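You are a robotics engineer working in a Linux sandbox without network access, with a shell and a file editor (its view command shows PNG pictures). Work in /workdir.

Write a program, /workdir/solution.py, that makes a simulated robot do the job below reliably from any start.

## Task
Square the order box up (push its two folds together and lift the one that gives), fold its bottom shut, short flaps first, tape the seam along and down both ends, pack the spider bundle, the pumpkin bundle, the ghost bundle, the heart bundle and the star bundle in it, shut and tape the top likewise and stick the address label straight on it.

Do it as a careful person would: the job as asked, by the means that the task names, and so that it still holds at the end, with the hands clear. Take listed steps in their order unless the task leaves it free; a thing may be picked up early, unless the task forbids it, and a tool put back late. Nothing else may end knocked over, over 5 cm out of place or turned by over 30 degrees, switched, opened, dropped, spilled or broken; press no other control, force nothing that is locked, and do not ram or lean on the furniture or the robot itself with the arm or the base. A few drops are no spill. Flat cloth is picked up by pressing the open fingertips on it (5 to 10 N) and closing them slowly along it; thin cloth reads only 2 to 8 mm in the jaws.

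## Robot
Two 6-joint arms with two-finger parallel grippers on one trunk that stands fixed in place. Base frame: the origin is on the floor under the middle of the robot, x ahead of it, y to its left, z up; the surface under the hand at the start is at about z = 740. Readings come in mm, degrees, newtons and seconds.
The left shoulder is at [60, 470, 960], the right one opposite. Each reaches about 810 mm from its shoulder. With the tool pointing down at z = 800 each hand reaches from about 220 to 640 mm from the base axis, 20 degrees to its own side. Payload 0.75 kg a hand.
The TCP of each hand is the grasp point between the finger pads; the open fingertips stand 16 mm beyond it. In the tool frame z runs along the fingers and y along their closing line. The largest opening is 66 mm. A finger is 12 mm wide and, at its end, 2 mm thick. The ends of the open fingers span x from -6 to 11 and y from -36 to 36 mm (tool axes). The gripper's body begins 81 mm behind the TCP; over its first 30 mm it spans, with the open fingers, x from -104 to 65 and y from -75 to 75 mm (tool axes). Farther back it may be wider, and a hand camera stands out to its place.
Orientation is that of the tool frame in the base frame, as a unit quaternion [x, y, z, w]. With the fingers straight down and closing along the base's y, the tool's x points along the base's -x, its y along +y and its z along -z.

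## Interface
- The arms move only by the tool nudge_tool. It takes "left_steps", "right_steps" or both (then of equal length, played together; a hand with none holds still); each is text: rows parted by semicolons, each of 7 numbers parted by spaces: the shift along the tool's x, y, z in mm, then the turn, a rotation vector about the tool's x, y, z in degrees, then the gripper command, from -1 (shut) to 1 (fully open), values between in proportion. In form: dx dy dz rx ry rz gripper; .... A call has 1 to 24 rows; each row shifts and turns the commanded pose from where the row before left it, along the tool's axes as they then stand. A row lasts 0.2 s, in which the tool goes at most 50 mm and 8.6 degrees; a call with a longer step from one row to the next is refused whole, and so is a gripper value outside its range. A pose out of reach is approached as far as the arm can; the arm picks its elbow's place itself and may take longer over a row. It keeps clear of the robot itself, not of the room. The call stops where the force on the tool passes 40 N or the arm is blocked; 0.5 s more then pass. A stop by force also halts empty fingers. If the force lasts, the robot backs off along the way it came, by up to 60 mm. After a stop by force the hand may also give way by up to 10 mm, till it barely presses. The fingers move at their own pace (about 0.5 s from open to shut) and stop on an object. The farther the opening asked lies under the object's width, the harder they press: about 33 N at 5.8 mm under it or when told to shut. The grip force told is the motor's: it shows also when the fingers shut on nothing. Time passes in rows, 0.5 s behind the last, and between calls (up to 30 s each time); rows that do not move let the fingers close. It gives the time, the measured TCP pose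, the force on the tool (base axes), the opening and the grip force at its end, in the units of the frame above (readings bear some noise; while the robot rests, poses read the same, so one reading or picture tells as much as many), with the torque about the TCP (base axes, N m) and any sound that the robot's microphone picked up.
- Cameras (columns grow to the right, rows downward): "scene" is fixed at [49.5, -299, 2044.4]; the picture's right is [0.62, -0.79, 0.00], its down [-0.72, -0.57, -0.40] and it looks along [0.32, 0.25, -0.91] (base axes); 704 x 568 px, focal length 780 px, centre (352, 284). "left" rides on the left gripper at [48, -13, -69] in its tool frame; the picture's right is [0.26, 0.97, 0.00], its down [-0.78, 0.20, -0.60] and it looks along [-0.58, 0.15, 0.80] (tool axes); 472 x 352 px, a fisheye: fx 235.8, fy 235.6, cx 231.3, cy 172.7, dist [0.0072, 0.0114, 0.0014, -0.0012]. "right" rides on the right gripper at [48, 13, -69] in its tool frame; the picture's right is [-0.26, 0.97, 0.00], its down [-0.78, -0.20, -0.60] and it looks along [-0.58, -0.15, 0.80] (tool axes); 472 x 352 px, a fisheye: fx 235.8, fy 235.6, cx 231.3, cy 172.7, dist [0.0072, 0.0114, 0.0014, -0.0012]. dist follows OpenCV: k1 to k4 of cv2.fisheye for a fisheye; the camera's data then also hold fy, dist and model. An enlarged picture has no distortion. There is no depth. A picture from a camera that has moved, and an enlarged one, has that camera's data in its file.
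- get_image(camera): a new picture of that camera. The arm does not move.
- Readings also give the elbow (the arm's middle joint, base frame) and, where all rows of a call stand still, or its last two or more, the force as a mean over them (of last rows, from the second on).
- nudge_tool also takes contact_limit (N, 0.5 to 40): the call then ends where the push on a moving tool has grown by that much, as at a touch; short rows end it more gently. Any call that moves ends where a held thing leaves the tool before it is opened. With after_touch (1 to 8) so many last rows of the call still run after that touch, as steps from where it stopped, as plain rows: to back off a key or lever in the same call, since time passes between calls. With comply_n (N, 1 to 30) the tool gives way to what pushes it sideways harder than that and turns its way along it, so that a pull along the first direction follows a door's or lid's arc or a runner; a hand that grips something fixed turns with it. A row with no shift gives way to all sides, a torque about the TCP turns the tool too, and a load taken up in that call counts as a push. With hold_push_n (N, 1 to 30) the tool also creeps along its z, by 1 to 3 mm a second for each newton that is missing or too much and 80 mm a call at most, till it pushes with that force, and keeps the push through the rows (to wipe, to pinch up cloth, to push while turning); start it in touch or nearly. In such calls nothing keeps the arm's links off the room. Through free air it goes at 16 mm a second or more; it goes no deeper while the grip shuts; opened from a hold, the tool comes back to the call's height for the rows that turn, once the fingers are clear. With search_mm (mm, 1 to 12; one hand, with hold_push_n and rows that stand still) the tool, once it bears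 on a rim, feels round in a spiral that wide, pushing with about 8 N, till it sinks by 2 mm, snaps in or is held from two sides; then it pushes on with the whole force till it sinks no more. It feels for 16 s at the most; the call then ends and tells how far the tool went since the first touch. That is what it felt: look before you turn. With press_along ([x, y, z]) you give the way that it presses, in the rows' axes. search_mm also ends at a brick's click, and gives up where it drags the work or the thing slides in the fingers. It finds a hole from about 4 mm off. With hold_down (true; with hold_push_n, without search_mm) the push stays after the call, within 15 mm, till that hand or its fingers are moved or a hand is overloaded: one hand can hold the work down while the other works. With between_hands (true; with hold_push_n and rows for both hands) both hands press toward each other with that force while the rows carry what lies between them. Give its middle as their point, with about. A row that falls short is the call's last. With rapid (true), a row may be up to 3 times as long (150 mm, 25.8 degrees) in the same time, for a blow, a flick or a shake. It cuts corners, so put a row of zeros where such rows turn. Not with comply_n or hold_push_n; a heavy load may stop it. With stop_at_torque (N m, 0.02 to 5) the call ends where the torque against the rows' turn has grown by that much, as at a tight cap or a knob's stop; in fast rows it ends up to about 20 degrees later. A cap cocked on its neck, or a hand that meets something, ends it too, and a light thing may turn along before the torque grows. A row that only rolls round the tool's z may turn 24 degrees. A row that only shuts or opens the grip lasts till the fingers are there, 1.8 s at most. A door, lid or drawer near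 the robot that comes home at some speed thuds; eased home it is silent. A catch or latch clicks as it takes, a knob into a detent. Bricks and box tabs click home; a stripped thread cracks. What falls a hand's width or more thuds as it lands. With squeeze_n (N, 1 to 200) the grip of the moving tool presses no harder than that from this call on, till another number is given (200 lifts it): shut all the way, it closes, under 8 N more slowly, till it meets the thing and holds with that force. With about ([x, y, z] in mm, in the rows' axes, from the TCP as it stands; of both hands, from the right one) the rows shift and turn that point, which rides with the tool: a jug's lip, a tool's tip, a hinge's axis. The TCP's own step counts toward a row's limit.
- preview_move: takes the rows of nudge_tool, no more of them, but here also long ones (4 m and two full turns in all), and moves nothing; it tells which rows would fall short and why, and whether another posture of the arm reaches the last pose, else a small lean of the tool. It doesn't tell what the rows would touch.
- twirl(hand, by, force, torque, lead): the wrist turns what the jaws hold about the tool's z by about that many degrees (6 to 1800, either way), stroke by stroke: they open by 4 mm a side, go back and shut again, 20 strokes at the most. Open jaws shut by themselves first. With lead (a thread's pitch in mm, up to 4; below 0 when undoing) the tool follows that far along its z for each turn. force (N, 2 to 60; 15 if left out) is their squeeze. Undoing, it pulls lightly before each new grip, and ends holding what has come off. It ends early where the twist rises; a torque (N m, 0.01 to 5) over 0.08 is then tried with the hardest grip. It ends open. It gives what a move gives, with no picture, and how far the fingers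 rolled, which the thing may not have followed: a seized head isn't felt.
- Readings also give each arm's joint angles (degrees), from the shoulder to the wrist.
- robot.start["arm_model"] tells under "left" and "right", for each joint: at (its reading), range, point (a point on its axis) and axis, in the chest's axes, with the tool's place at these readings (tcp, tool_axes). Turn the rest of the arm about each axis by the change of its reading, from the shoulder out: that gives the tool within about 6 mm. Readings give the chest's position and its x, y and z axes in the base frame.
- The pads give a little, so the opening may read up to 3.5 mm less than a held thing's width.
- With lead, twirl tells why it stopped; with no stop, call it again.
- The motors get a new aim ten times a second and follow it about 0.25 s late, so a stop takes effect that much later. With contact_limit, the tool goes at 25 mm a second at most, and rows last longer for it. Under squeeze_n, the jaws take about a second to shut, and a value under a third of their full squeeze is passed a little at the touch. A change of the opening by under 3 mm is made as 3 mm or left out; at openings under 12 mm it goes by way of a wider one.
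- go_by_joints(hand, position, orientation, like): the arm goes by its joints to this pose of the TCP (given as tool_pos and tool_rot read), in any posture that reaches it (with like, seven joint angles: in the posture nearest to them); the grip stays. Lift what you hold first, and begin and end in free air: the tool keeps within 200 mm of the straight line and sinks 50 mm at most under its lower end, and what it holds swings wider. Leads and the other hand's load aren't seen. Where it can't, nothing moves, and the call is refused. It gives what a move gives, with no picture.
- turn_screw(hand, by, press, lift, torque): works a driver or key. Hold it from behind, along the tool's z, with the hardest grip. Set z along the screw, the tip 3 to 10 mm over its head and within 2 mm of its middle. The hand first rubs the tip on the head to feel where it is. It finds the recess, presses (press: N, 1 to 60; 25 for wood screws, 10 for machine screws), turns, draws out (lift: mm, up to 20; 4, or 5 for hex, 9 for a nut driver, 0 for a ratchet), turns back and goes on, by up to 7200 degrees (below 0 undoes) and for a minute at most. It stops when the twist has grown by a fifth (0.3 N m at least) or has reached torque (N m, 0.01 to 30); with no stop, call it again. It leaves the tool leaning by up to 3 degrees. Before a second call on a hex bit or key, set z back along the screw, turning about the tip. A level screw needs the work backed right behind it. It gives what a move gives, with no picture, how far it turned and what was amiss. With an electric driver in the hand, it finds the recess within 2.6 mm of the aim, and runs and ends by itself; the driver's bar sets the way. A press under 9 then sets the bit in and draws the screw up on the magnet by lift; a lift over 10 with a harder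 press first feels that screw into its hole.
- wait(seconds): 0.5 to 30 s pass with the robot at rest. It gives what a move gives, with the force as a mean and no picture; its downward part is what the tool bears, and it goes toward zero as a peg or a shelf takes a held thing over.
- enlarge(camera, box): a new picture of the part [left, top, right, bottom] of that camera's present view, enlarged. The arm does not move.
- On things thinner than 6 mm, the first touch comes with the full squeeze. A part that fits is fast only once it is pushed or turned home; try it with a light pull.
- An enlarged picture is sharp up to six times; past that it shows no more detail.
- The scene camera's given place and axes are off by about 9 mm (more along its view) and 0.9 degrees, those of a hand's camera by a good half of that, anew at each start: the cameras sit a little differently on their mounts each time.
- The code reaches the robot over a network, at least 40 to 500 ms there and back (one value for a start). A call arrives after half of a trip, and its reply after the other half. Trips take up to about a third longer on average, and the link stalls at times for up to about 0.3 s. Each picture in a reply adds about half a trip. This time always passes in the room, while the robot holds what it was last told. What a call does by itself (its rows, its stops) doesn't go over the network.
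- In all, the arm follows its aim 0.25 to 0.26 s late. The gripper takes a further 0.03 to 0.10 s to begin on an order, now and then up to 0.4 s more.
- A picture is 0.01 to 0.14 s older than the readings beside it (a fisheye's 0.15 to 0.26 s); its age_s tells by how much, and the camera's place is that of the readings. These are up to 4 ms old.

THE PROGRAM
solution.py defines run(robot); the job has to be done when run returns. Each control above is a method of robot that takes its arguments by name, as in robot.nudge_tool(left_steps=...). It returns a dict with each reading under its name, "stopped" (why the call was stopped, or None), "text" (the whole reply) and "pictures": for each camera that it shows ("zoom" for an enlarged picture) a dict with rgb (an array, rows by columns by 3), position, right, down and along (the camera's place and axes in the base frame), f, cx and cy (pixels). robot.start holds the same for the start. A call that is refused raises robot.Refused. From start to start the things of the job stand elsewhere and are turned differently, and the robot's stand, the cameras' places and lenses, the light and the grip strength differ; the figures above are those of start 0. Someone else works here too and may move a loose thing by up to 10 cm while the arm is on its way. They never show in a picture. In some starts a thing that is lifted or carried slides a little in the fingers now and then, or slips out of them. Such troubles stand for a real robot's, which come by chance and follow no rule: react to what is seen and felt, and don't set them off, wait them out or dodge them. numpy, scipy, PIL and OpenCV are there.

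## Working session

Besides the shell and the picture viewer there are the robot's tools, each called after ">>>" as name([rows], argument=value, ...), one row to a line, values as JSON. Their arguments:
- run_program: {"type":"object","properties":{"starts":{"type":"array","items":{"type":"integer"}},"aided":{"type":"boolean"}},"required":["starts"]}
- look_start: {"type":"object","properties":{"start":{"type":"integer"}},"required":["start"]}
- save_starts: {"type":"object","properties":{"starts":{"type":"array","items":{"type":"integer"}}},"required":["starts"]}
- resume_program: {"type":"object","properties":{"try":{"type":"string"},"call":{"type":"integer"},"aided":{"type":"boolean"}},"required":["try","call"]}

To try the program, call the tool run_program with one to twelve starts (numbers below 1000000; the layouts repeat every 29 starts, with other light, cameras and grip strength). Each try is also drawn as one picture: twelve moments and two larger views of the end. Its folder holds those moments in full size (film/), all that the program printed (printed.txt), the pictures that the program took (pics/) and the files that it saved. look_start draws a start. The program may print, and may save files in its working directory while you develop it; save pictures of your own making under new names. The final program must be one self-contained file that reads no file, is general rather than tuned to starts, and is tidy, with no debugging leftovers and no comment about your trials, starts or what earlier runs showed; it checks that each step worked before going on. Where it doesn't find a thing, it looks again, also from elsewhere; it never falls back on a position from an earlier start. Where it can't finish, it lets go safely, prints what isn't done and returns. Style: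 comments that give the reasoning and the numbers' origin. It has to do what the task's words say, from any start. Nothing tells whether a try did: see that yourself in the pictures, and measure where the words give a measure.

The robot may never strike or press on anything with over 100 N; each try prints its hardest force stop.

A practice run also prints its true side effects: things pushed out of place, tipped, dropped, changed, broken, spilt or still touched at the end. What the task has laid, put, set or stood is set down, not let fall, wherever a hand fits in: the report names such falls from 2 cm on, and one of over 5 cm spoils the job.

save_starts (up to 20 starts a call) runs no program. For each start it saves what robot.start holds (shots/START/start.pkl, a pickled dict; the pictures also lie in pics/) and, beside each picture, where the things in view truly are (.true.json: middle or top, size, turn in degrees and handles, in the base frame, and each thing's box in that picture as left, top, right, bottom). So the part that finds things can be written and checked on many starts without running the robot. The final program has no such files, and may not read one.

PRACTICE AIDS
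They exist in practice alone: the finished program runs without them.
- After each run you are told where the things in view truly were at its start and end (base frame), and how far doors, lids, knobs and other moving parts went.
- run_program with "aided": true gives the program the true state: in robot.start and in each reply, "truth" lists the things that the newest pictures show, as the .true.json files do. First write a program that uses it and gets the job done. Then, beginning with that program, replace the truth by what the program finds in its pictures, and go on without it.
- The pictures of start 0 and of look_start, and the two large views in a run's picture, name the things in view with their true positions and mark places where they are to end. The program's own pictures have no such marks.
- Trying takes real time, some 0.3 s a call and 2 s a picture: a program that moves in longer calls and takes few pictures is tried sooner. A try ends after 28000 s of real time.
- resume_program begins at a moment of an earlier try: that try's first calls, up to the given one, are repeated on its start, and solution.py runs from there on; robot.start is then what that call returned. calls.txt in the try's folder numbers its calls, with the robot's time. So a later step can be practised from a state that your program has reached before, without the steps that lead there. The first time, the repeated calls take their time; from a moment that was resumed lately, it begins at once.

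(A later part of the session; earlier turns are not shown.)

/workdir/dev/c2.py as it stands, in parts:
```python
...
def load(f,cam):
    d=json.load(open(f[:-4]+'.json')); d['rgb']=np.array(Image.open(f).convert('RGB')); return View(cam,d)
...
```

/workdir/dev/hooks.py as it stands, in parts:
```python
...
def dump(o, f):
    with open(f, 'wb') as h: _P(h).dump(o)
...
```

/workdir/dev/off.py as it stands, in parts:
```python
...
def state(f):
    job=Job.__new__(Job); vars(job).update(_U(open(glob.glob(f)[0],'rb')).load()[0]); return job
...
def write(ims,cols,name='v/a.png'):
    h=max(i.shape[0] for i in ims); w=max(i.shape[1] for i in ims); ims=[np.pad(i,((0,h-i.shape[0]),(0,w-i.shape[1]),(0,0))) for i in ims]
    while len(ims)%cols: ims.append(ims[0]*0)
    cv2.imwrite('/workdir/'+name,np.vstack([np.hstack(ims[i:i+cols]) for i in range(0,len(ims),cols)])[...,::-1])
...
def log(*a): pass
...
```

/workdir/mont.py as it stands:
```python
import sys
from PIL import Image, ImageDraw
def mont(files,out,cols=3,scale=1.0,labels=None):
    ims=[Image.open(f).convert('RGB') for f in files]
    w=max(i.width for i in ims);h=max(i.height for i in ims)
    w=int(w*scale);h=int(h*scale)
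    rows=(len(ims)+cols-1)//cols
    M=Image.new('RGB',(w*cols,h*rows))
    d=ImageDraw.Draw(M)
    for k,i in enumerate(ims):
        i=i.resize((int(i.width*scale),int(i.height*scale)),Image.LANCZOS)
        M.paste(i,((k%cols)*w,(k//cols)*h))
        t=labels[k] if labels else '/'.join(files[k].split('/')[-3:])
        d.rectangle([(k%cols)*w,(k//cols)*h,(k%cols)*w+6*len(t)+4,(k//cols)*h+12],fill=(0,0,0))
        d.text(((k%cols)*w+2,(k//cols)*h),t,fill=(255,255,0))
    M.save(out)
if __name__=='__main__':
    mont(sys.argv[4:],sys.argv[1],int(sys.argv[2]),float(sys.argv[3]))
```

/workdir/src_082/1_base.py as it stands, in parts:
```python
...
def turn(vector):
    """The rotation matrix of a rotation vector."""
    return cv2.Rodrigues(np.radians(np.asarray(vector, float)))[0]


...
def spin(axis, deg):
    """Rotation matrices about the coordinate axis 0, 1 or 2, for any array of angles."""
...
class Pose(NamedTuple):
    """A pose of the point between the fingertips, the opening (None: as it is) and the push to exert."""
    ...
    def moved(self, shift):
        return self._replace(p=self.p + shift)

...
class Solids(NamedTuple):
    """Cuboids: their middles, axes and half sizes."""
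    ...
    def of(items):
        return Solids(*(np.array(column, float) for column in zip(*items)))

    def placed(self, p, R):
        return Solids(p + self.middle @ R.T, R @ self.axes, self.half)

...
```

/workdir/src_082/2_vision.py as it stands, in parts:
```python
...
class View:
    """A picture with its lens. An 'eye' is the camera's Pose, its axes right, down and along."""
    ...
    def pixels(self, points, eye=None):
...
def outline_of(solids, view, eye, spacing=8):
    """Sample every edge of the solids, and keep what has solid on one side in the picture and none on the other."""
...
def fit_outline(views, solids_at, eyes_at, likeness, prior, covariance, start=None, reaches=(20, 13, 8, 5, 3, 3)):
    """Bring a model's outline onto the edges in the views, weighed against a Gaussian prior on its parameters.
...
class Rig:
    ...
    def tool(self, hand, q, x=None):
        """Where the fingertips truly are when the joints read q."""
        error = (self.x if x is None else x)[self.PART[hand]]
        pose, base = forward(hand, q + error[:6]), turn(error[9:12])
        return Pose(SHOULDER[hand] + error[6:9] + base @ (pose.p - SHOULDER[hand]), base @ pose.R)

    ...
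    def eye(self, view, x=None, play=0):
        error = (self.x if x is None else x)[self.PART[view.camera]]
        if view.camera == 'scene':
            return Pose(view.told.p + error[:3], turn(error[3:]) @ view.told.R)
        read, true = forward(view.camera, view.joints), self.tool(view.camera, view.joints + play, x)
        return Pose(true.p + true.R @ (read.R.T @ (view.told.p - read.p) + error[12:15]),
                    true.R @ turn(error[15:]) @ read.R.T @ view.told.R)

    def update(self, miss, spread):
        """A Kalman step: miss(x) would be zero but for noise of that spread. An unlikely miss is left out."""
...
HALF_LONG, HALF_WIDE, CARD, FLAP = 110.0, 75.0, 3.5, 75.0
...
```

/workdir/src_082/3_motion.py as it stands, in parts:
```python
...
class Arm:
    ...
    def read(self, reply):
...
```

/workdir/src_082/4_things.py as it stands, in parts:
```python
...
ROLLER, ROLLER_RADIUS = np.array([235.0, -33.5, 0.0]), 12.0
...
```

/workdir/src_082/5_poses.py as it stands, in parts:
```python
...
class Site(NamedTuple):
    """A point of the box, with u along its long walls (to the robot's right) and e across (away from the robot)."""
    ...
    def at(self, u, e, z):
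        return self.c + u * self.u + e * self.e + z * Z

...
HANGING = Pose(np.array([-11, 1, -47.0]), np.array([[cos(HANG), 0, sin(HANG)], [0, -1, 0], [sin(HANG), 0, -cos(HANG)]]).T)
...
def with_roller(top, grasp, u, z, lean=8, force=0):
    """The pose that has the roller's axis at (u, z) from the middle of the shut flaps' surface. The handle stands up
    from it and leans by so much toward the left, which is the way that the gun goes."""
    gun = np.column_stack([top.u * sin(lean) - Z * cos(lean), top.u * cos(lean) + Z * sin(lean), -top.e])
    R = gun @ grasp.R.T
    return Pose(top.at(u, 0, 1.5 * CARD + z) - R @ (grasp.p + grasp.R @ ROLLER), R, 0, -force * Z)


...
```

View /workdir/v/a.png

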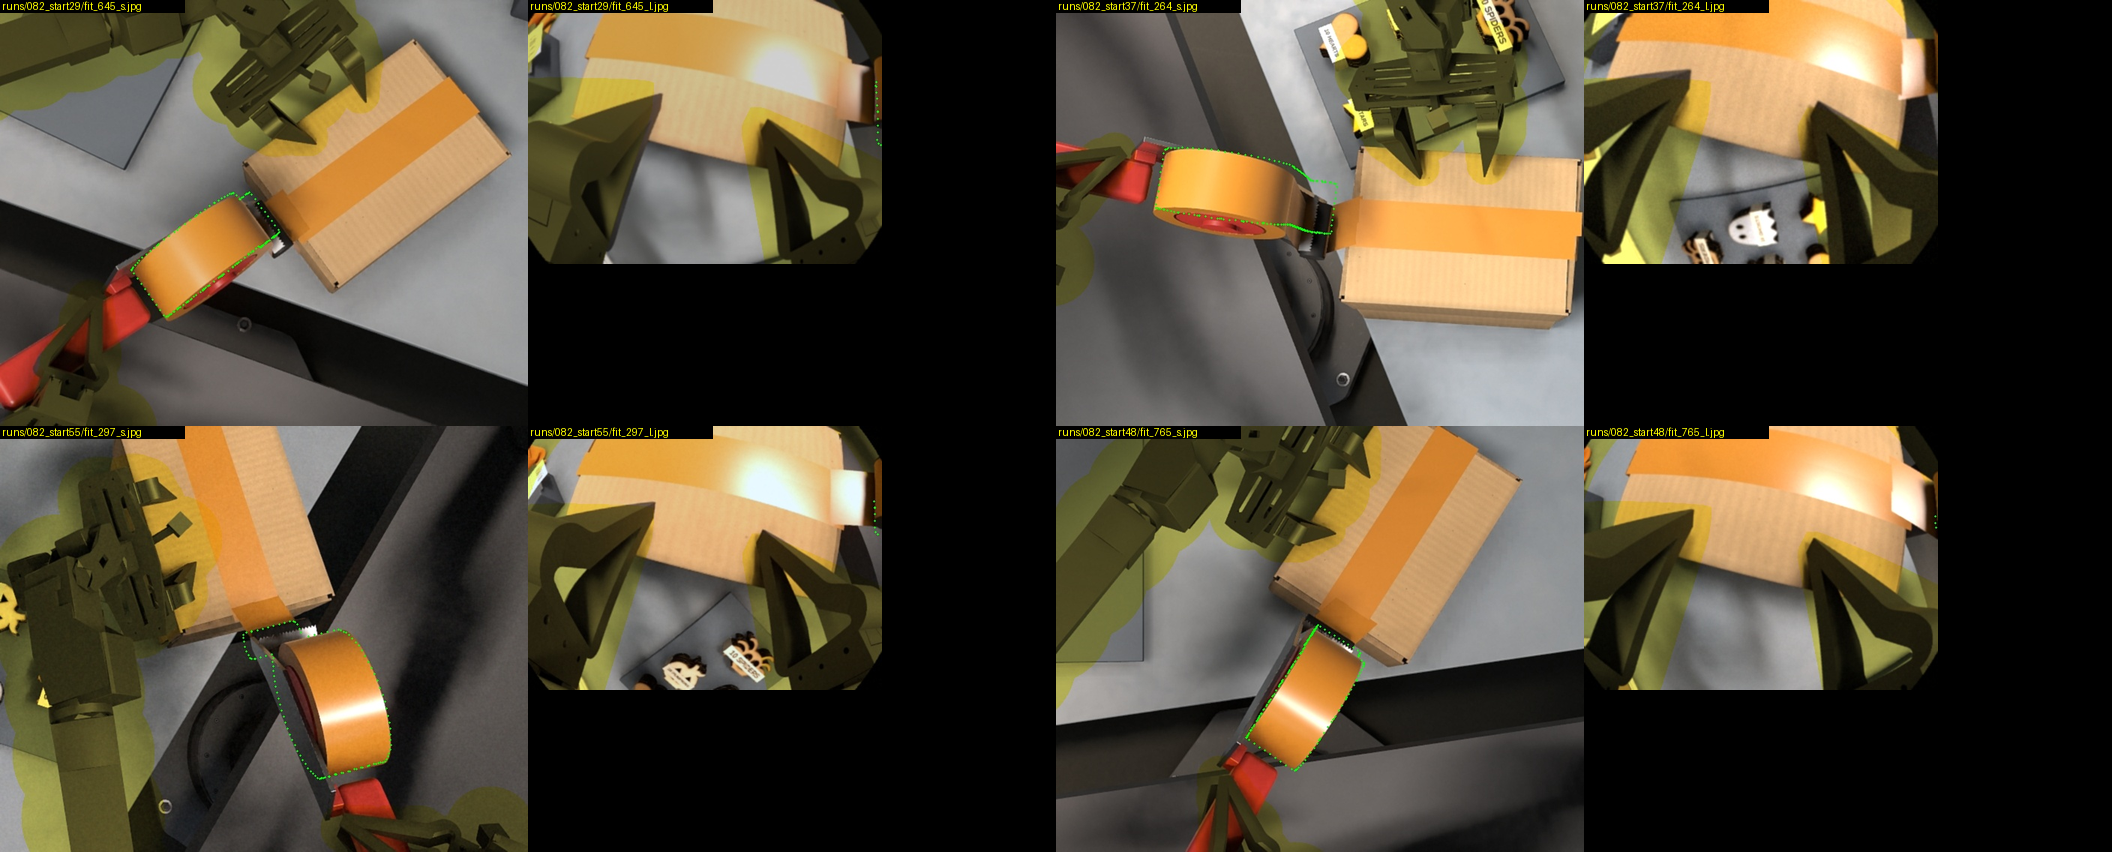

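```bash
cd /workdir; sed -n 1,222p src/2_vision.py; cat dev/off.py; grep -n "HANG" src/5_poses.py; ls runs/082_start29/pics | sed -n 150,156p; ls runs/082_start29/state*
```

```text
# ---------------------------------------------------------------- pictures

class View:
    """A picture with its lens. An 'eye' is the camera's Pose, its axes right, down and along."""

    def __init__(self, camera, picture):
        self.camera = camera
        self.rgb = balanced(cv2.GaussianBlur(picture['rgb'].astype(np.float32), (0, 0), 0.7))
        u, _, v = np.linalg.svd(np.column_stack([picture['right'], picture['down'], picture['along']]))
        self.told = Pose(np.array(picture['position'], float), u @ v)
        self.focal = np.array([picture['f'], picture.get('fy', picture['f'])])
        self.centre = np.array([picture['cx'], picture['cy']])
        self.bulge = [*picture['dist'][::-1], 1] if picture.get('model') == 'fisheye' else None
        self.eye = self.told
        self.joints, self.play = None, 0
        self.free = np.ones(self.rgb.shape[:2], np.float32)

    def pixels(self, points, eye=None):
        eye = eye or self.eye
        d = (points - eye.p) @ eye.R
        if self.bulge is None:
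            return self.centre + self.focal * d[..., :2] / np.maximum(d[..., 2:], 1)
        r = norm(d[..., :2])[..., None] + 1e-9
        t = np.minimum(np.arctan2(r, d[..., 2:]), 1.6)
        return self.centre + self.focal * d[..., :2] / r * t * np.polyval(self.bulge, t * t)

    def rays(self, pixels, eye=None):
        a = (pixels - self.centre) / self.focal
        r = norm(a)[..., None] + 1e-9
        t = np.arctan(r)
        if self.bulge is not None:
            for _ in range(4):
                t = np.minimum(r, 1.6) / np.polyval(self.bulge, t * t)
        return np.concatenate([a / r * np.sin(t), np.cos(t)], axis=-1) @ (eye or self.eye).R.T

    def hide(self, points, grow):
        """Mark the hull of these points as showing the robot."""
        hull = np.zeros(self.free.shape, np.uint8)
        cv2.fillConvexPoly(hull, cv2.convexHull(self.pixels(points, self.told).round().astype(np.int32)), 1)
        self.free[cv2.dilate(hull, np.ones((grow, grow), np.uint8)) > 0] = 0

    def hide_balls(self, middles, radii):
        off = middles - self.eye.p
        for px, size, ahead in zip(self.pixels(middles), radii / norm(off), unit(off) @ self.eye.R[:, 2]):
            if ahead > 0.2:
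                cv2.circle(self.free, tuple(px.round().astype(int)), int(self.focal[0] * min(size, 0.8)), 0, -1)

    def sample(self, pixels):
        """Colours at an array of pixels; NaN outside the picture and on the robot."""
        pixels = pixels.astype(np.float32)
        colour, free = (cv2.remap(image, pixels[..., 0], pixels[..., 1], cv2.INTER_LINEAR) for image in (self.rgb, self.free))
        return np.where(free[..., None] > 0.99, colour, np.nan)


def log_ratio(rgb, a, b):
    """Ratios of channels hardly change with shade; the 8 grey levels calm the noise in the dark."""
    return np.log((rgb[..., a] + 8) / (rgb[..., b] + 8))


def balanced(rgb):
    """Take out colour cast and exposure: what is bright and nearly grey, mostly the table, becomes a grey of 140."""
    some = rgb[::4, ::4].reshape(-1, 3)
    grey = some[(np.abs(log_ratio(some, 0, 2)) < 0.26) & (some.min(1) > 85)]
    if len(grey) < 200:
        return rgb
    brightness = grey.mean(1, keepdims=True)
    return rgb / np.median(grey / brightness, axis=0) * (140 / np.median(brightness))


def ramp(value, low, high):
    return np.clip((value - low) / (high - low), 0, 1)


def card_like(rgb):
    """ln(red/blue) is within 0.15 of zero for the grey table, and 0.5 to 1 for card."""
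    return ramp(log_ratio(rgb, 0, 2), 0.05, 0.55)


def red_like(rgb):
    """The gun's red falls off from red to green only; card and orange cloth fall off evenly down to blue."""
    return ramp(log_ratio(rgb, 0, 1) - log_ratio(rgb, 1, 2), 0.2, 0.6)


def tape_like(rgb):
    """ln(green/blue) is about 0.4 for card and over 1 for the orange tape."""
    return ramp(log_ratio(rgb, 1, 2), 0.4, 0.9)


def paper_like(rgb):
    return ramp(rgb.min(-1), 100, 175)


def board_like(rgb):
    """Darker than the table, or coloured like a bundle."""
    return np.maximum(1 - ramp(rgb.mean(-1), 88, 118), ramp(log_ratio(rgb, 0, 2), 0.1, 0.3))


class Outline(NamedTuple):
    """Points on a model's outline: on which solid, where on it, and their pixels and outward normals."""
    solid: np.ndarray
    spot: np.ndarray
    pixel: np.ndarray
    normal: np.ndarray

    def points(self, solids):
        return solids.middle[self.solid] + (solids.axes[self.solid] @ self.spot[..., None])[..., 0]

    def only(self, keep):
        return Outline(*(column[keep] for column in self))


def outline_of(solids, view, eye, spacing=8):
    """Sample every edge of the solids, and keep what has solid on one side in the picture and none on the other."""
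    rows = []
    for k, half in enumerate(solids.half):
        for a in range(3):
            n = int(2 * half[a] / spacing)
            for signs in itertools.product((-1, 1), repeat=2):
                spot = np.roll(np.column_stack([(np.arange(n) * 2 + 1) / max(n, 1) - 1, np.tile(signs, (n, 1))]), a, axis=1)
                rows.append(np.column_stack([np.full(n, k), np.full(n, a), spot * half]))
    rows = np.vstack(rows)
    solid, axis = rows[:, :2].astype(int).T
    points = Outline(solid, rows[:, 2:], None, None).points(solids)
    pixel = view.pixels(points, eye)
    normal = unit((view.pixels(points + solids.axes[solid, :, axis], eye) - pixel)[:, ::-1] * [1, -1] + 1e-9)
    line = Outline(solid, rows[:, 2:], pixel, normal).only(np.isfinite(view.sample(pixel[None])[0, :, 0]))
    if not len(line.solid):
        return line
    probes = line.pixel[:, None] + np.array([-4, -0.4, 0.4, 4])[:, None] * line.normal[:, None]
    covered = np.isfinite(solids.depth(eye.p, view.rays(probes, eye)))
    inward = (covered == [0, 0, 1, 1]).all(1)
    line.normal[inward] *= -1
    return line.only(inward | (covered == [1, 1, 0, 0]).all(1))


def find_edges(view, line, likeness, reach):
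    """Move each outline point along its normal to the nearest step from the thing to something else."""
    s = np.arange(-reach - 3, reach + 3.1, 0.5)
    rgb = view.sample(line.pixel[:, None] + s[:, None] * line.normal[:, None])
    windows = np.lib.stride_tricks.sliding_window_view(rgb, 13, axis=1)
    inner, outer = windows[..., :4].mean(-1), windows[..., -4:].mean(-1)
    step = np.nan_to_num(likeness(inner) - likeness(outer)) > 0.4
    # The edge lies where the colour is halfway between both sides: the area under the profile tells where.
    change = (inner - outer)[..., None]
    share = ((windows - outer[..., None]) * change).sum(2) / ((change ** 2).sum(2) + 1e-6)
    off = np.nan_to_num(share.sum(-1) / 2 - 3.25, nan=9)
    cost = np.where(step & (np.abs(off) < 0.6), np.abs(s[6:-6] + off), np.inf)
    rows, best = np.arange(len(cost)), cost.argmin(1)
    found = line._replace(pixel=line.pixel + (s[6:-6][best] + off[rows, best])[:, None] * line.normal)
    return found.only(np.isfinite(cost[rows, best]))


class Fit(NamedTuple):
    x: np.ndarray
    covariance: np.ndarray
    points: int         # outline points in sight
    share: float        # the part of them that lies on an edge in the picture
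    surprise: float     # how far the result is from the prior, as a squared Mahalanobis distance

    @property
    def good(self):
        return self.points > 25 and self.share > 0.6 and self.surprise < 60


def fit_outline(views, solids_at, eyes_at, likeness, prior, covariance, start=None, reaches=(20, 13, 8, 5, 3, 3)):
    """Bring a model's outline onto the edges in the views, weighed against a Gaussian prior on its parameters.

    The search for edges narrows from round to round, and what stays far off counts less and less.
    """
    x = np.array(prior if start is None else start, float)
    information = np.linalg.inv(covariance)
    for reach in reaches:
        solids, eyes = solids_at(x), eyes_at(x)
        lines = [outline_of(solids, view, eye) for view, eye in zip(views, eyes)]
        edges = [find_edges(view, line, likeness, reach) if len(line.solid) else line for view, line in zip(views, lines)]

        def misses(x):
            solids = solids_at(x)
            return np.concatenate([((view.pixels(edge.points(solids), eye) - edge.pixel) * edge.normal).sum(1)
                                   for view, eye, edge in zip(views, eyes_at(x), edges)])

        miss = misses(x)
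        slope = np.column_stack([(misses(x + 0.01 * e) - miss) / 0.01 for e in np.eye(len(x))])
        scale, step = max(reach / 4, 0.8), np.zeros(len(x))
        for _ in range(6):
            weight = 1 / (1 + ((miss + slope @ step) / scale) ** 2) / max(scale, 2) ** 2
            normal = slope.T @ (slope * weight[:, None]) + information
            step = -np.linalg.solve(normal, slope.T @ (weight * miss) + information @ (x - prior))
        x += step
    points = sum(len(line.solid) for line in lines)
    share = (np.abs(miss + slope @ step) < 1.5).sum() / max(points, 1)
    return Fit(x, np.linalg.inv(normal), points, share, (x - prior) @ information @ (x - prior))


def rough_shift(views, solids, middle, likeness, mm, deg):
    """Try shifts and turns of a thing on the table; gives (x, y, yaw) of the one whose outline shows best."""
    shifts = np.linspace(-mm, mm, 2 * math.ceil(mm / 7) + 1)
    shifts = np.array(list(itertools.product(shifts, shifts, [0])))
    yaws = np.linspace(-deg, deg, 2 * math.ceil(deg / 4) + 1)
    score = -0.02 * (norm(shifts) / mm)[None] - 0.02 * np.abs(yaws / deg)[:, None]
    for view in views:
        line = outline_of(solids, view, view.eye, 16)
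        if len(line.solid) < 5:
            continue
        points = line.points(solids)
        # Probes 6 mm to either side of the outline, fixed to the thing, bridge the gaps of the grid.
        aside = view.rays(line.pixel + line.normal) - view.rays(line.pixel)
        for i, yaw in enumerate(yaws):
            inner, outer = (likeness(view.sample(view.pixels(
                (points + side * unit(aside) - middle) @ spin(2, yaw).T + middle + shifts[:, None]))) for side in (-6, 6))
            score[i] += np.nan_to_num(inner - outer).mean(1)
    i, j = np.unravel_index(score.argmax(), score.shape)
    return np.array([*shifts[j, :2], yaws[i]])


class Plan:
    """Views laid onto a level plane, so that lengths and angles on it can be read off."""

    def __init__(self, views, middle, size, mm):
        self.mm, self.origin = mm, np.array([middle[0] - size[0] / 2, middle[1] - size[1] / 2, middle[2]])
        i, j = np.meshgrid(np.arange(0, size[0], mm), np.arange(0, size[1], mm))
        points = self.points = self.origin + np.stack([i, j, 0 * i], axis=-1)
"""offline helpers: load the src modules into this namespace"""
import glob, pickle, sys, time
for f in sorted(glob.glob('/workdir/src/*.py')): exec(compile(open(f).read(), f, 'exec'))
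np.set_printoptions(precision=1, suppress=True, linewidth=200)
import json
_G=globals()
class _U(pickle.Unpickler):
    def persistent_load(s,n): return _G[n]
def state(f):
    job=Job.__new__(Job); vars(job).update(_U(open(glob.glob(f)[0],'rb')).load()[0]); return job
def show(plan,gamma=0.7): return (255*np.clip(np.nan_to_num(plan.rgb)/255,0,1)**gamma).astype(np.uint8)
def write(ims,cols,name='v/a.png'):
    h=max(i.shape[0] for i in ims); w=max(i.shape[1] for i in ims); ims=[np.pad(i,((0,h-i.shape[0]),(0,w-i.shape[1]),(0,0))) for i in ims]
    while len(ims)%cols: ims.append(ims[0]*0)
    cv2.imwrite('/workdir/'+name,np.vstack([np.hstack(ims[i:i+cols]) for i in range(0,len(ims),cols)])[...,::-1])
def shot(st):
    S=pickle.load(open(f'/workdir/shots/{st}/start.pkl','rb')); T={}
    for c in ('scene','left','right'): T.update({t['name']:t for t in json.load(open(f'/workdir/shots/{st}/pics/000_{c}.true.json'))['things']})
    class R:
        start=S
        def get_image(s,camera): return dict(S,text='',pictures={camera:S['pictures'][camera]})
    return Job(R()),T
def log(*a): pass
lean_log=log
134:HANG = 47.5
135:HANGING = Pose(np.array([-11, 1, -47.0]), np.array([[cos(HANG), 0, sin(HANG)], [0, -1, 0], [sin(HANG), 0, -cos(HANG)]]).T)
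214_right.png
223_left.json
223_left.png
224_zoom.json
224_zoom.png
226_left.json
226_left.png
runs/082_start29/state_109_189.0.pkl
runs/082_start29/state_127_217.2.pkl
runs/082_start29/state_145_259.8.pkl
runs/082_start29/state_182_339.2.pkl
runs/082_start29/state_191_362.9.pkl
runs/082_start29/state_267_456.5.pkl
runs/082_start29/state_282_491.2.pkl
runs/082_start29/state_306_550.9.pkl
runs/082_start29/state_31_70.9.pkl
runs/082_start29/state_348_644.2.pkl
runs/082_start29/state_384_715.4.pkl
runs/082_start29/state_421_789.2.pkl
runs/082_start29/state_457_858.6.pkl
runs/082_start29/state_494_936.5.pkl
runs/082_start29/state_513_971.9.pkl
runs/082_start29/state_531_1014.9.pkl
runs/082_start29/state_566_1092.6.pkl
runs/082_start29/state_580_1116.8.pkl
runs/082_start29/state_589_1139.5.pkl
runs/082_start29/state_682_1254.1.pkl
runs/082_start29/state_704_1310.2.pkl
runs/082_start29/state_715_1336.0.pkl
runs/082_start29/state_802_1445.0.pkl
runs/082_start29/state_816_1478.4.pkl
runs/082_start29/state_832_1508.3.pkl
runs/082_start29/state_871_1598.2.pkl
runs/082_start29/state_94_163.4.pkl
```

```bash
cd /workdir; cat runs/082_start29/pics/224_zoom.json | tr -d '\n ' | cut -c1-500; echo; cat > dev/gf.py <<'E'
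exec(open('/workdir/dev/off.py').read())
import re
num=lambda s:np.array([float(x) for x in re.findall(r'-?\d+\.?\d*',s)])
def cases(run='082'):
    for f in sorted(glob.glob('/workdir/runs/%s_start*/log.txt'%run)):
        d=f[:-8]; pend=None
        for l in open(f):
            if re.match(r'\d+ +fit \S+ ok',l): place=num(l.split('[')[1].split(']')[0])
            if 'roll (-139.5, 22' in l: pend=num(l.split('[')[1].split(']')[0])
            if ' gunfit' in l: n=int(l.split()[0])
            if ' roller ' in l and pend is not None and 'true [' in l:
                after=num(l.split('[')[1].split(']')[0]); t,b=[num(s) for s in re.findall(r'\[([^\]]*)\]',l)[1:3]]
                sf=max((int(s.split('_')[-2]),s) for s in glob.glob(d+'/state_*.pkl') if int(s.split('_')[-2])<n)[1]
                job=state(sf); job.place=place
                J=json.load(open(d+'/pics/%03d_zoom.json'%n)); J['rgb']=cv2.imread(d+'/pics/%03d_zoom.png'%n)[...,::-1]
                v=View('scene',J); v.eye=job.rig.eye(v)
                v.free[:]=1
                yield d[-2:]+'@%d'%n,job,v,pend,after,t+b*[1,1,1]
                pend=None
if __name__=='__main__':
    C=list(cases()); pickle.dump([(n,tuple(j.top),vars(v)|{'told':tuple(v.told),'eye':tuple(v.eye)},p,a,t) for n,j,v,p,a,t in C],open('/tmp/gf.pkl','wb'))
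    for n,j,v,p,a,t in C: print(n,'before',t-p,'after',t-a)
    print(np.std([t-p for n,j,v,p,a,t in C],0),np.mean([t-p for n,j,v,p,a,t in C],0),np.std([t-a for n,j,v,p,a,t in C],0))
E
python3 dev/gf.py
```

```text
{"position":[188.4,-80.4,1756.6],"right":[0.3232,-0.9463,0.0],"down":[-0.9094,-0.3106,-0.2766],"along":[0.2618,0.0894,-0.961],"f":1224.4,"cx":249.6,"cy":115.2,"age_s":0.039}
Traceback (most recent call last):
  File "/workdir/dev/gf.py", line 21, in <module>
    C=list(cases()); pickle.dump([(n,tuple(j.top),vars(v)|{'told':tuple(v.told),'eye':tuple(v.eye)},p,a,t) for n,j,v,p,a,t in C],open('/tmp/gf.pkl','wb'))
  File "/workdir/dev/gf.py", line 15, in cases
    J=json.load(open(d+'/pics/%03d_zoom.json'%n)); J['rgb']=cv2.imread(d+'/pics/%03d_zoom.png'%n)[...,::-1]
                ~~~~^^^^^^^^^^^^^^^^^^^^^^^^^^^^
FileNotFoundError: [Errno 2] No such file or directory: '/workdir/runs/082_start29/pics/249_zoom.json'
```

```bash
cd /workdir; ls runs/082_start29/pics/*zoom.png | tr '\n' ' ' | sed 's/runs.082_start29.pics.//g' | cut -c1-900; echo; sed -n 244,252p runs/082_start29/calls.txt; head -3 runs/082_start29/calls.txt; ls runs/082_start29/pics | wc -l; grep -n "^24[89] " runs/082_start29/log.txt | cut -c1-100
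```

```text
008_zoom.png 048_zoom.png 057_zoom.png 063_zoom.png 070_zoom.png 076_zoom.png 097_zoom.png 104_zoom.png 113_zoom.png 118_zoom.png 130_zoom.png 139_zoom.png 151_zoom.png 158_zoom.png 171_zoom.png 179_zoom.png 210_zoom.png 224_zoom.png 227_zoom.png 233_zoom.png 237_zoom.png 252_zoom.png 264_zoom.png 280_zoom.png 313_zoom.png 322_zoom.png 336_zoom.png 339_zoom.png 345_zoom.png 346_zoom.png 372_zoom.png 411_zoom.png 449_zoom.png 486_zoom.png 525_zoom.png 541_zoom.png 553_zoom.png 559_zoom.png 571_zoom.png 577_zoom.png 606_zoom.png 612_zoom.png 620_zoom.png 634_zoom.png 637_zoom.png 642_zoom.png 646_zoom.png 661_zoom.png 672_zoom.png 687_zoom.png 736_zoom.png 761_zoom.png 764_zoom.png 769_zoom.png 773_zoom.png 796_zoom.png 808_zoom.png 824_zoom.png 857_zoom.png 864_zoom.png 873_zoom.png 892_zoom.png 894_zoom.png 912_zoom.png 

244 426.0 s nudge_tool
245 426.1 s get_image
246 430.3 s nudge_tool
247 430.6 s get_image
248 430.8 s get_image
249 430.9 s enlarge
250 431.2 s get_image
251 433.7 s nudge_tool
252 433.8 s get_image
1 5.0 s nudge_tool
2 10.4 s nudge_tool
3 11.4 s nudge_tool
598
226:249 gunfit False 119 0.49 [ 2.6  0.5 -2.9 -1.   1.   5.2]
```

```bash
cd /workdir; python3 - <<'E'
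p='dev/gf.py'; s=open(p).read()
s=s.replace("d=f[:-8]; pend=None","d=f[:-8]; pend=None; Zm=dict(zip([int(l.split()[0]) for l in open(d+'/calls.txt') if 'enlarge' in l],sorted(glob.glob(d+'/pics/*_zoom.png'),key=lambda s:int(s.split('/')[-1].split('_')[0]))))")
s=s.replace("open(d+'/pics/%03d_zoom.json'%n)","open(Zm[n][:-3]+'json')").replace("d+'/pics/%03d_zoom.png'%n","Zm[n]")
open(p,'w').write(s)
E
python3 dev/gf.py
```

```text
29@249 before [ 0.8 -5.8 -0.5] after [ 9.6 -1.9  9.4]
29@645 before [ 2.1 -3.6  0.8] after [  4.  -17.    2.2]
29@782 before [ 0.4 -5.6 -1.9] after [  1.3 -14.1   0.7]
33@243 before [ 7.1 -2.9  1.4] after [ 9.8 -0.3  9.5]
33@692 before [ 9.1  2.5 -0.3] after [ 9.7 -3.9 -0.1]
35@242 before [-5.1  0.1  0. ] after [-5.4  3.8  0.2]
35@378 before [ 6.5  7.3 -0.3] after [-2.6  8.6  2.3]
35@832 before [-3.5 -1.4  2.7] after [-8.7  3.7 -3.4]
37@264 before [  1.6 -13.3  -1.3] after [  1.6 -13.3  -1.3]
37@398 before [ 6.1 -3.8 -2.4] after [4.2 3.4 0.5]
37@536 before [ 4.7  2.4 -1.4] after [ 2.4  7.  -1.5]
37@674 before [ 5.2  0.6 -2.8] after [ 1.6  5.1 -2.6]
37@821 before [ 6.9  5.4 -3.9] after [ 3.   5.7 -1.3]
37@1283 before [ 4.5 -2.6 -7.2] after [ 1.7  5.4 -3.8]
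42@265 before [  2.4 -15.   -3. ] after [ 0.  -3.1 -3.9]
42@414 before [-5.2 -4.6 -9.6] after [-3.4  1.6 -6. ]
42@559 before [  1.9  -5.7 -11. ] after [-3.3 -1.3 -7.5]
42@709 before [ -1.9 -11.5  -1. ] after [-3.3  1.5 -6.9]
42@857 before [  1.6 -11.5   1.3] after [-0.8 -3.4 -3.4]
42@1318 before [ -4.2  -0.7 -14.4] after [-3.   2.  -6.3]
43@264 before [1.9 2.9 3.2] after [1.9 2.9 3.2]
43@704 before [-4.1 -5.6  3. ] after [-4.1 -7.1  1.8]
45@254 before [-0.1 -5.6 -1.8] after [-0.8  4.4 -1. ]
45@394 before [-1.5 -3.3 -1.2] after [-2.1 -0.2 -0.9]
45@826 before [ 0.4 -4.5 -2.8] after [ 0.3  0.8 -2.8]
45@954 before [ -0.4 -12.3  -0.3] after [-2.3 -3.8 -3.7]
45@1079 before [ 0.4 -3.5 -4. ] after [-0.9 -4.1 -4. ]
45@1200 before [ 2.2 -8.4 -5.8] after [ 3.5 -8.8 -1.5]
48@255 before [4.2 3.7 0.8] after [ 4.6 18.6  1.4]
48@765 before [ 6.9  6.7 -0.5] after [ 7.8 21.5  4.7]
48@896 before [ 5.  -1.2  0.7] after [ 5.8 18.2  2. ]
49@265 before [ 4.8 -4.3  3.9] after [8.4 7.7 6.3]
49@780 before [-3.1  5.4 -3. ] after [ 0.3  5.7 -1.2]
51@250 before [  6.9 -11.7   0.8] after [ 0.6  0.6 -2.8]
51@393 before [ 6.1 -7.2  0.2] after [4.9 6.5 4.2]
51@503 before [ 4.8 -1.5 -1.6] after [-0.1 -4.6 -1.1]
51@640 before [ 6.8 -4.1  0.3] after [-0.4  0.6 -1.2]
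51@782 before [ 5.7 -1.4  4.2] after [10.4  3.6 19.7]
51@1186 before [ 6.3 -3.7  2.3] after [6.3 3.1 5. ]
54@243 before [10.7 -6.7  0.8] after [10.7 -6.7  0.8]
54@674 before [-0.3  4.  -7. ] after [ 0.   4.5 -7.8]
54@801 before [ 0.8 -1.7 -5.3] after [-2.   1.7 -6.8]
55@297 before [ -1.5 -13.6   4. ] after [ -1.5 -13.6   4. ]
55@427 before [ 1.2 -2.   8.6] after [3.9 0.9 5.7]
55@851 before [ 2.7 -0.1  2.5] after [ 3.3  0.9 -0.1]
[3.9 5.5 4.2] [ 2.4 -3.3 -1.2] [4.5 7.7 5.1]
```

```bash
cd /workdir; cat > dev/gf2.py <<'E'
exec(open('/workdir/dev/off.py').read())
C=[]
for n,top,vv,p,a,t in pickle.load(open('/tmp/gf.pkl','rb')):
    v=View.__new__(View); vars(v).update(vv); v.told=Pose(*v.told); v.eye=Pose(*v.eye); C.append((n,Site(*top),v,p,a,t))
ROLL=Solids.of([([129.5, 26.5, 0], spin(2, deg), (53, 10.5, 24)) for deg in np.arange(0, 180, 22.5)])
def trial(name,S,sd,starts=(0,),like=tape_like,reaches=(20,13,8,5,3,3),draw=False):
    E=[]; ims=[]; sh=[]
    for n,top,v,p,a,t in C:
        grasp=HANGING; tool=with_roller(top.moved(p[1]*top.e),grasp,p[0],p[2],62); piv=grasp.p+grasp.R@(32*X)
        def changed(x):
            R=turn(x[3:])@grasp.R
            return Pose(grasp.p+x[:3]+(grasp.R-R)@(32*X),R)
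        solids_at=lambda x: S.placed(*changed(x)[:2]).placed(tool.p,tool.R)
        f=max((fit_outline([v],solids_at,lambda x:[v.eye],like,np.zeros(6),np.diag(sd)**2,[0,0,0,0,s,0],reaches) for s in starts),key=lambda f:f.share)
        g=changed(f.x); r=(tool.p+tool.R@(g.p+g.R@ROLLER)-top.at(0,0,1.5*CARD))@np.column_stack([top.u,top.e,Z])
        E.append(t-r); sh.append(f.share)
        if draw:
            im=np.clip(v.rgb,0,255).astype(np.uint8)
            for q in outline_of(solids_at(f.x),v,v.eye,5).pixel: cv2.circle(im,tuple(q.round().astype(int)),1,(0,255,0),-1)
            c=v.pixels(tool.p+tool.R@(g.p+g.R@np.array([150,10,0]))).astype(int); im=np.pad(im,((150,150),(150,150),(0,0)))[c[1]:c[1]+300,c[0]:c[0]+300].copy()
            cv2.putText(im,'%s %.0f %.2f'%(n,E[-1][1],f.share),(3,14),0,0.5,(255,255,255)); ims.append(im)
    E=np.array(E); print(name,'sd',E.std(0),'mean',E.mean(0),'e:',E[:,1].round().astype(int),'share %.2f min %.2f'%(np.mean(sh),min(sh)),flush=True)
    if draw: write(ims[::2],6)
if __name__=='__main__':
    trial('roll stiff',ROLL,[1.5,1.5,1.5,0.3,3,0.5],draw=True)
    trial('roll stiffer',ROLL,[0.5,0.5,0.5,0.1,3,0.1])
    trial('roll tw',ROLL,[1.5,1.5,1.5,0.3,3,2])
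E
time python3 dev/gf2.py
```

```text
roll stiff sd [4.2 8.2 4.1] mean [ 0.9  1.9 -1.3] e: [  3 -13   0  -5   2  -1  10   4   4   6   9   6   9   4  -3   3   3   0  -6   1  -3  -5   4   0  -5  -8 -17 -19  15  23  20   5   2   1  10  -6  -4   2  -4   5   8  11  -1  12   4] share 0.43 min 0.04
roll stiffer sd [4.  9.1 4.1] mean [ 2.5  2.2 -1.3] e: [  3  -6  -1   4   2  -1  10   5   5   6  11   7   9   5  -3   3   3   0  -7   1  -3  -6   6   1 -11 -10 -21 -26   9  23  23   5   0   7  14  -6  -4   2  -4   2   9  13   0  13   6] share 0.29 min 0.02
roll tw sd [4.2 7.9 5.5] mean [-0.3  2.7 -2.9] e: [  1 -16 -13  -6   0  -1  10   5   5   6   9   6   9   4  -3   3   2   2  -4   0  -3  -6   5   0   0  -4  -6 -11  18  23  20   7   2   3  11  -5  -4   3   0  12   9  12  -2  12   5] share 0.50 min 0.05
real	0m7.794s
user	0m7.594s
sys	0m0.266s
```

View /workdir/v/a.png

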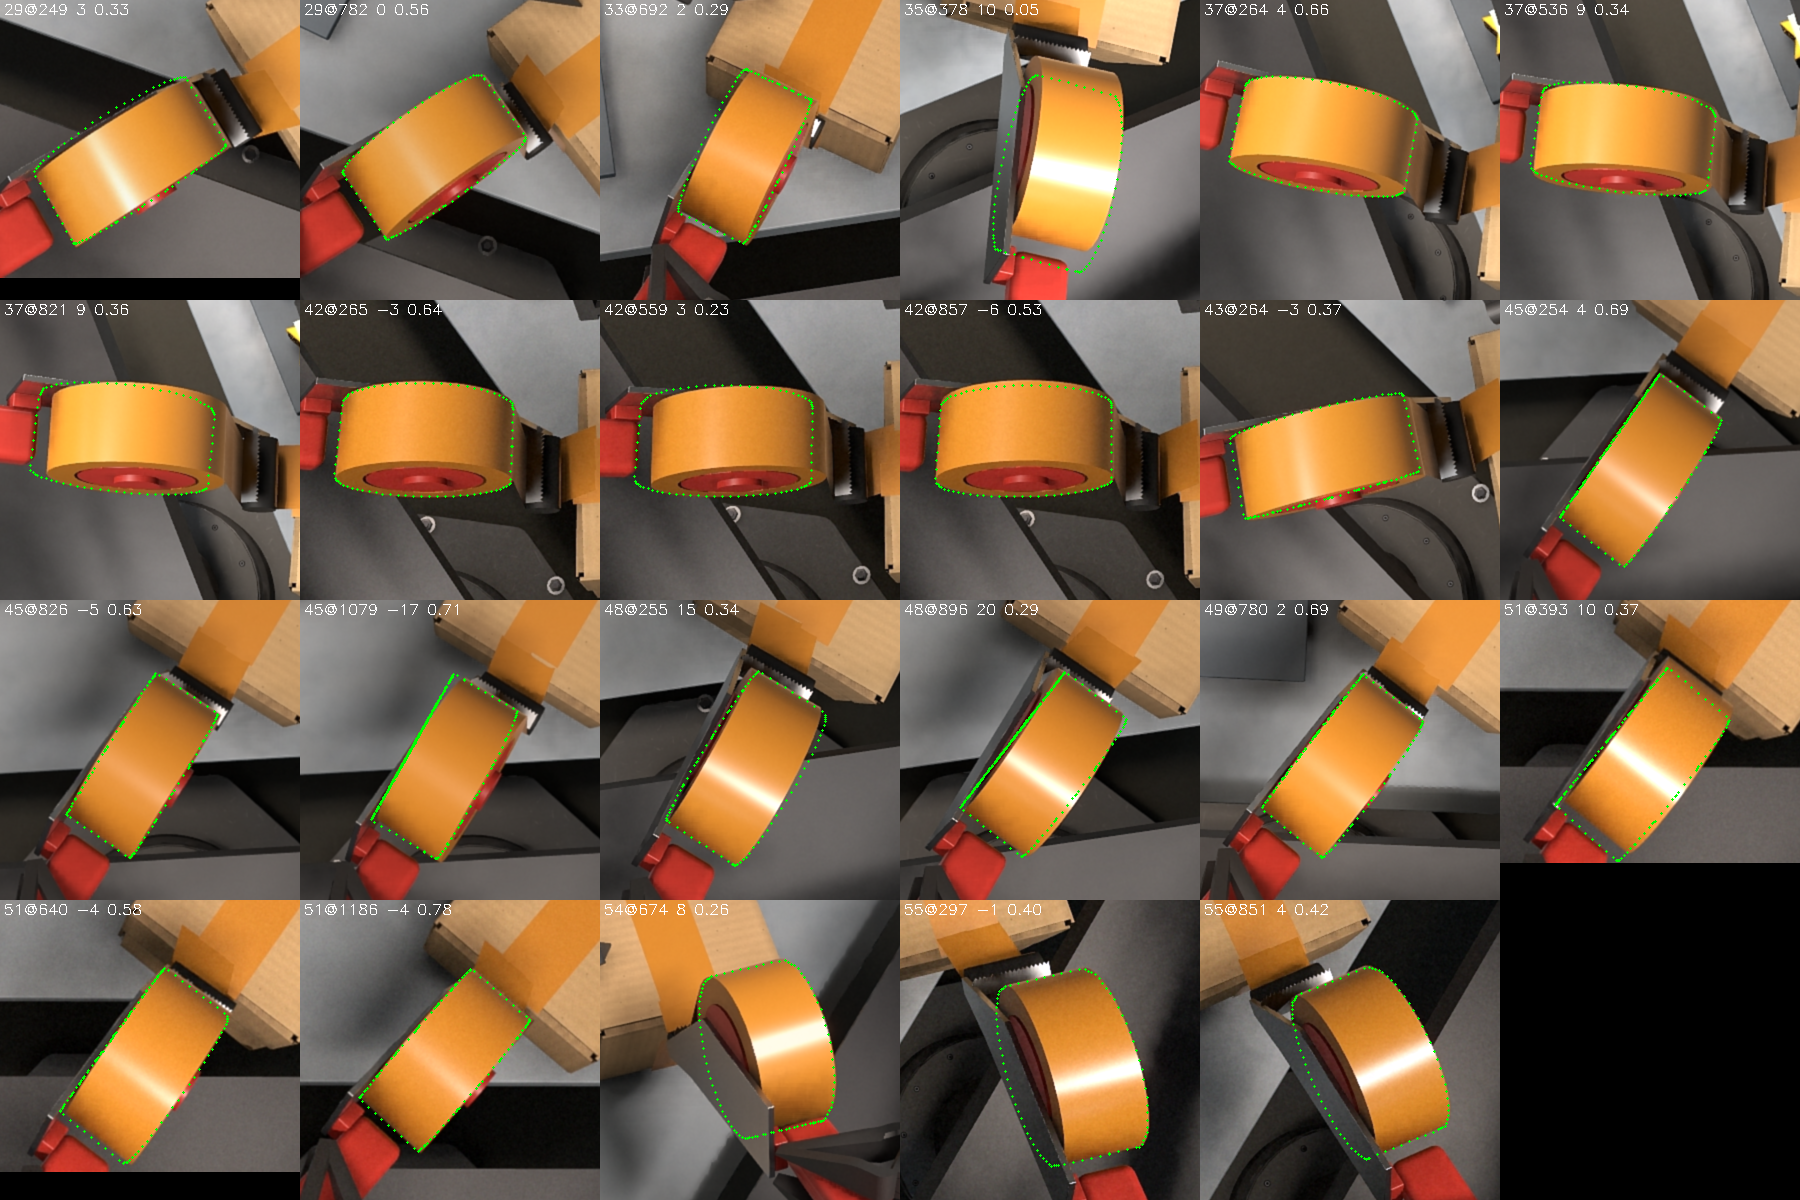

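```bash
cd /workdir; cat > dev/picof.py <<'E'
import sys,glob
def picof(d,cam,n):
    """the picture of that camera taken last before call n (by order)"""
    import re
    calls=[l.split() for l in open(d+'/calls.txt')]
    pics=sorted(glob.glob(d+'/pics/*.png'),key=lambda s:int(s.split('/')[-1].split('_')[0]))
    z=[p for p in pics if p.endswith('zoom.png')]; zc=[int(c[0]) for c in calls if c[-1]=='enlarge']
    k=max(i for i,c in enumerate(zc) if c<=n); i=pics.index(z[k])
    return z[k] if cam=='zoom' else [p for p in pics[:i] if p.endswith(cam+'.png')][-1]
if __name__=='__main__':
    for a in sys.argv[2:]:
        s,n=a.split('@')
        for cam in sys.argv[1].split(','): print(picof('/workdir/runs/'+s.replace('_','_start'),cam,int(n)))
E
python3 mont.py v/a.png 4 1 $(python3 dev/picof.py left,right 082_29@815 082_29@694 082_33@727 082_43@741 082_45@1235 082_45@865)
```

```text
(no output)
```

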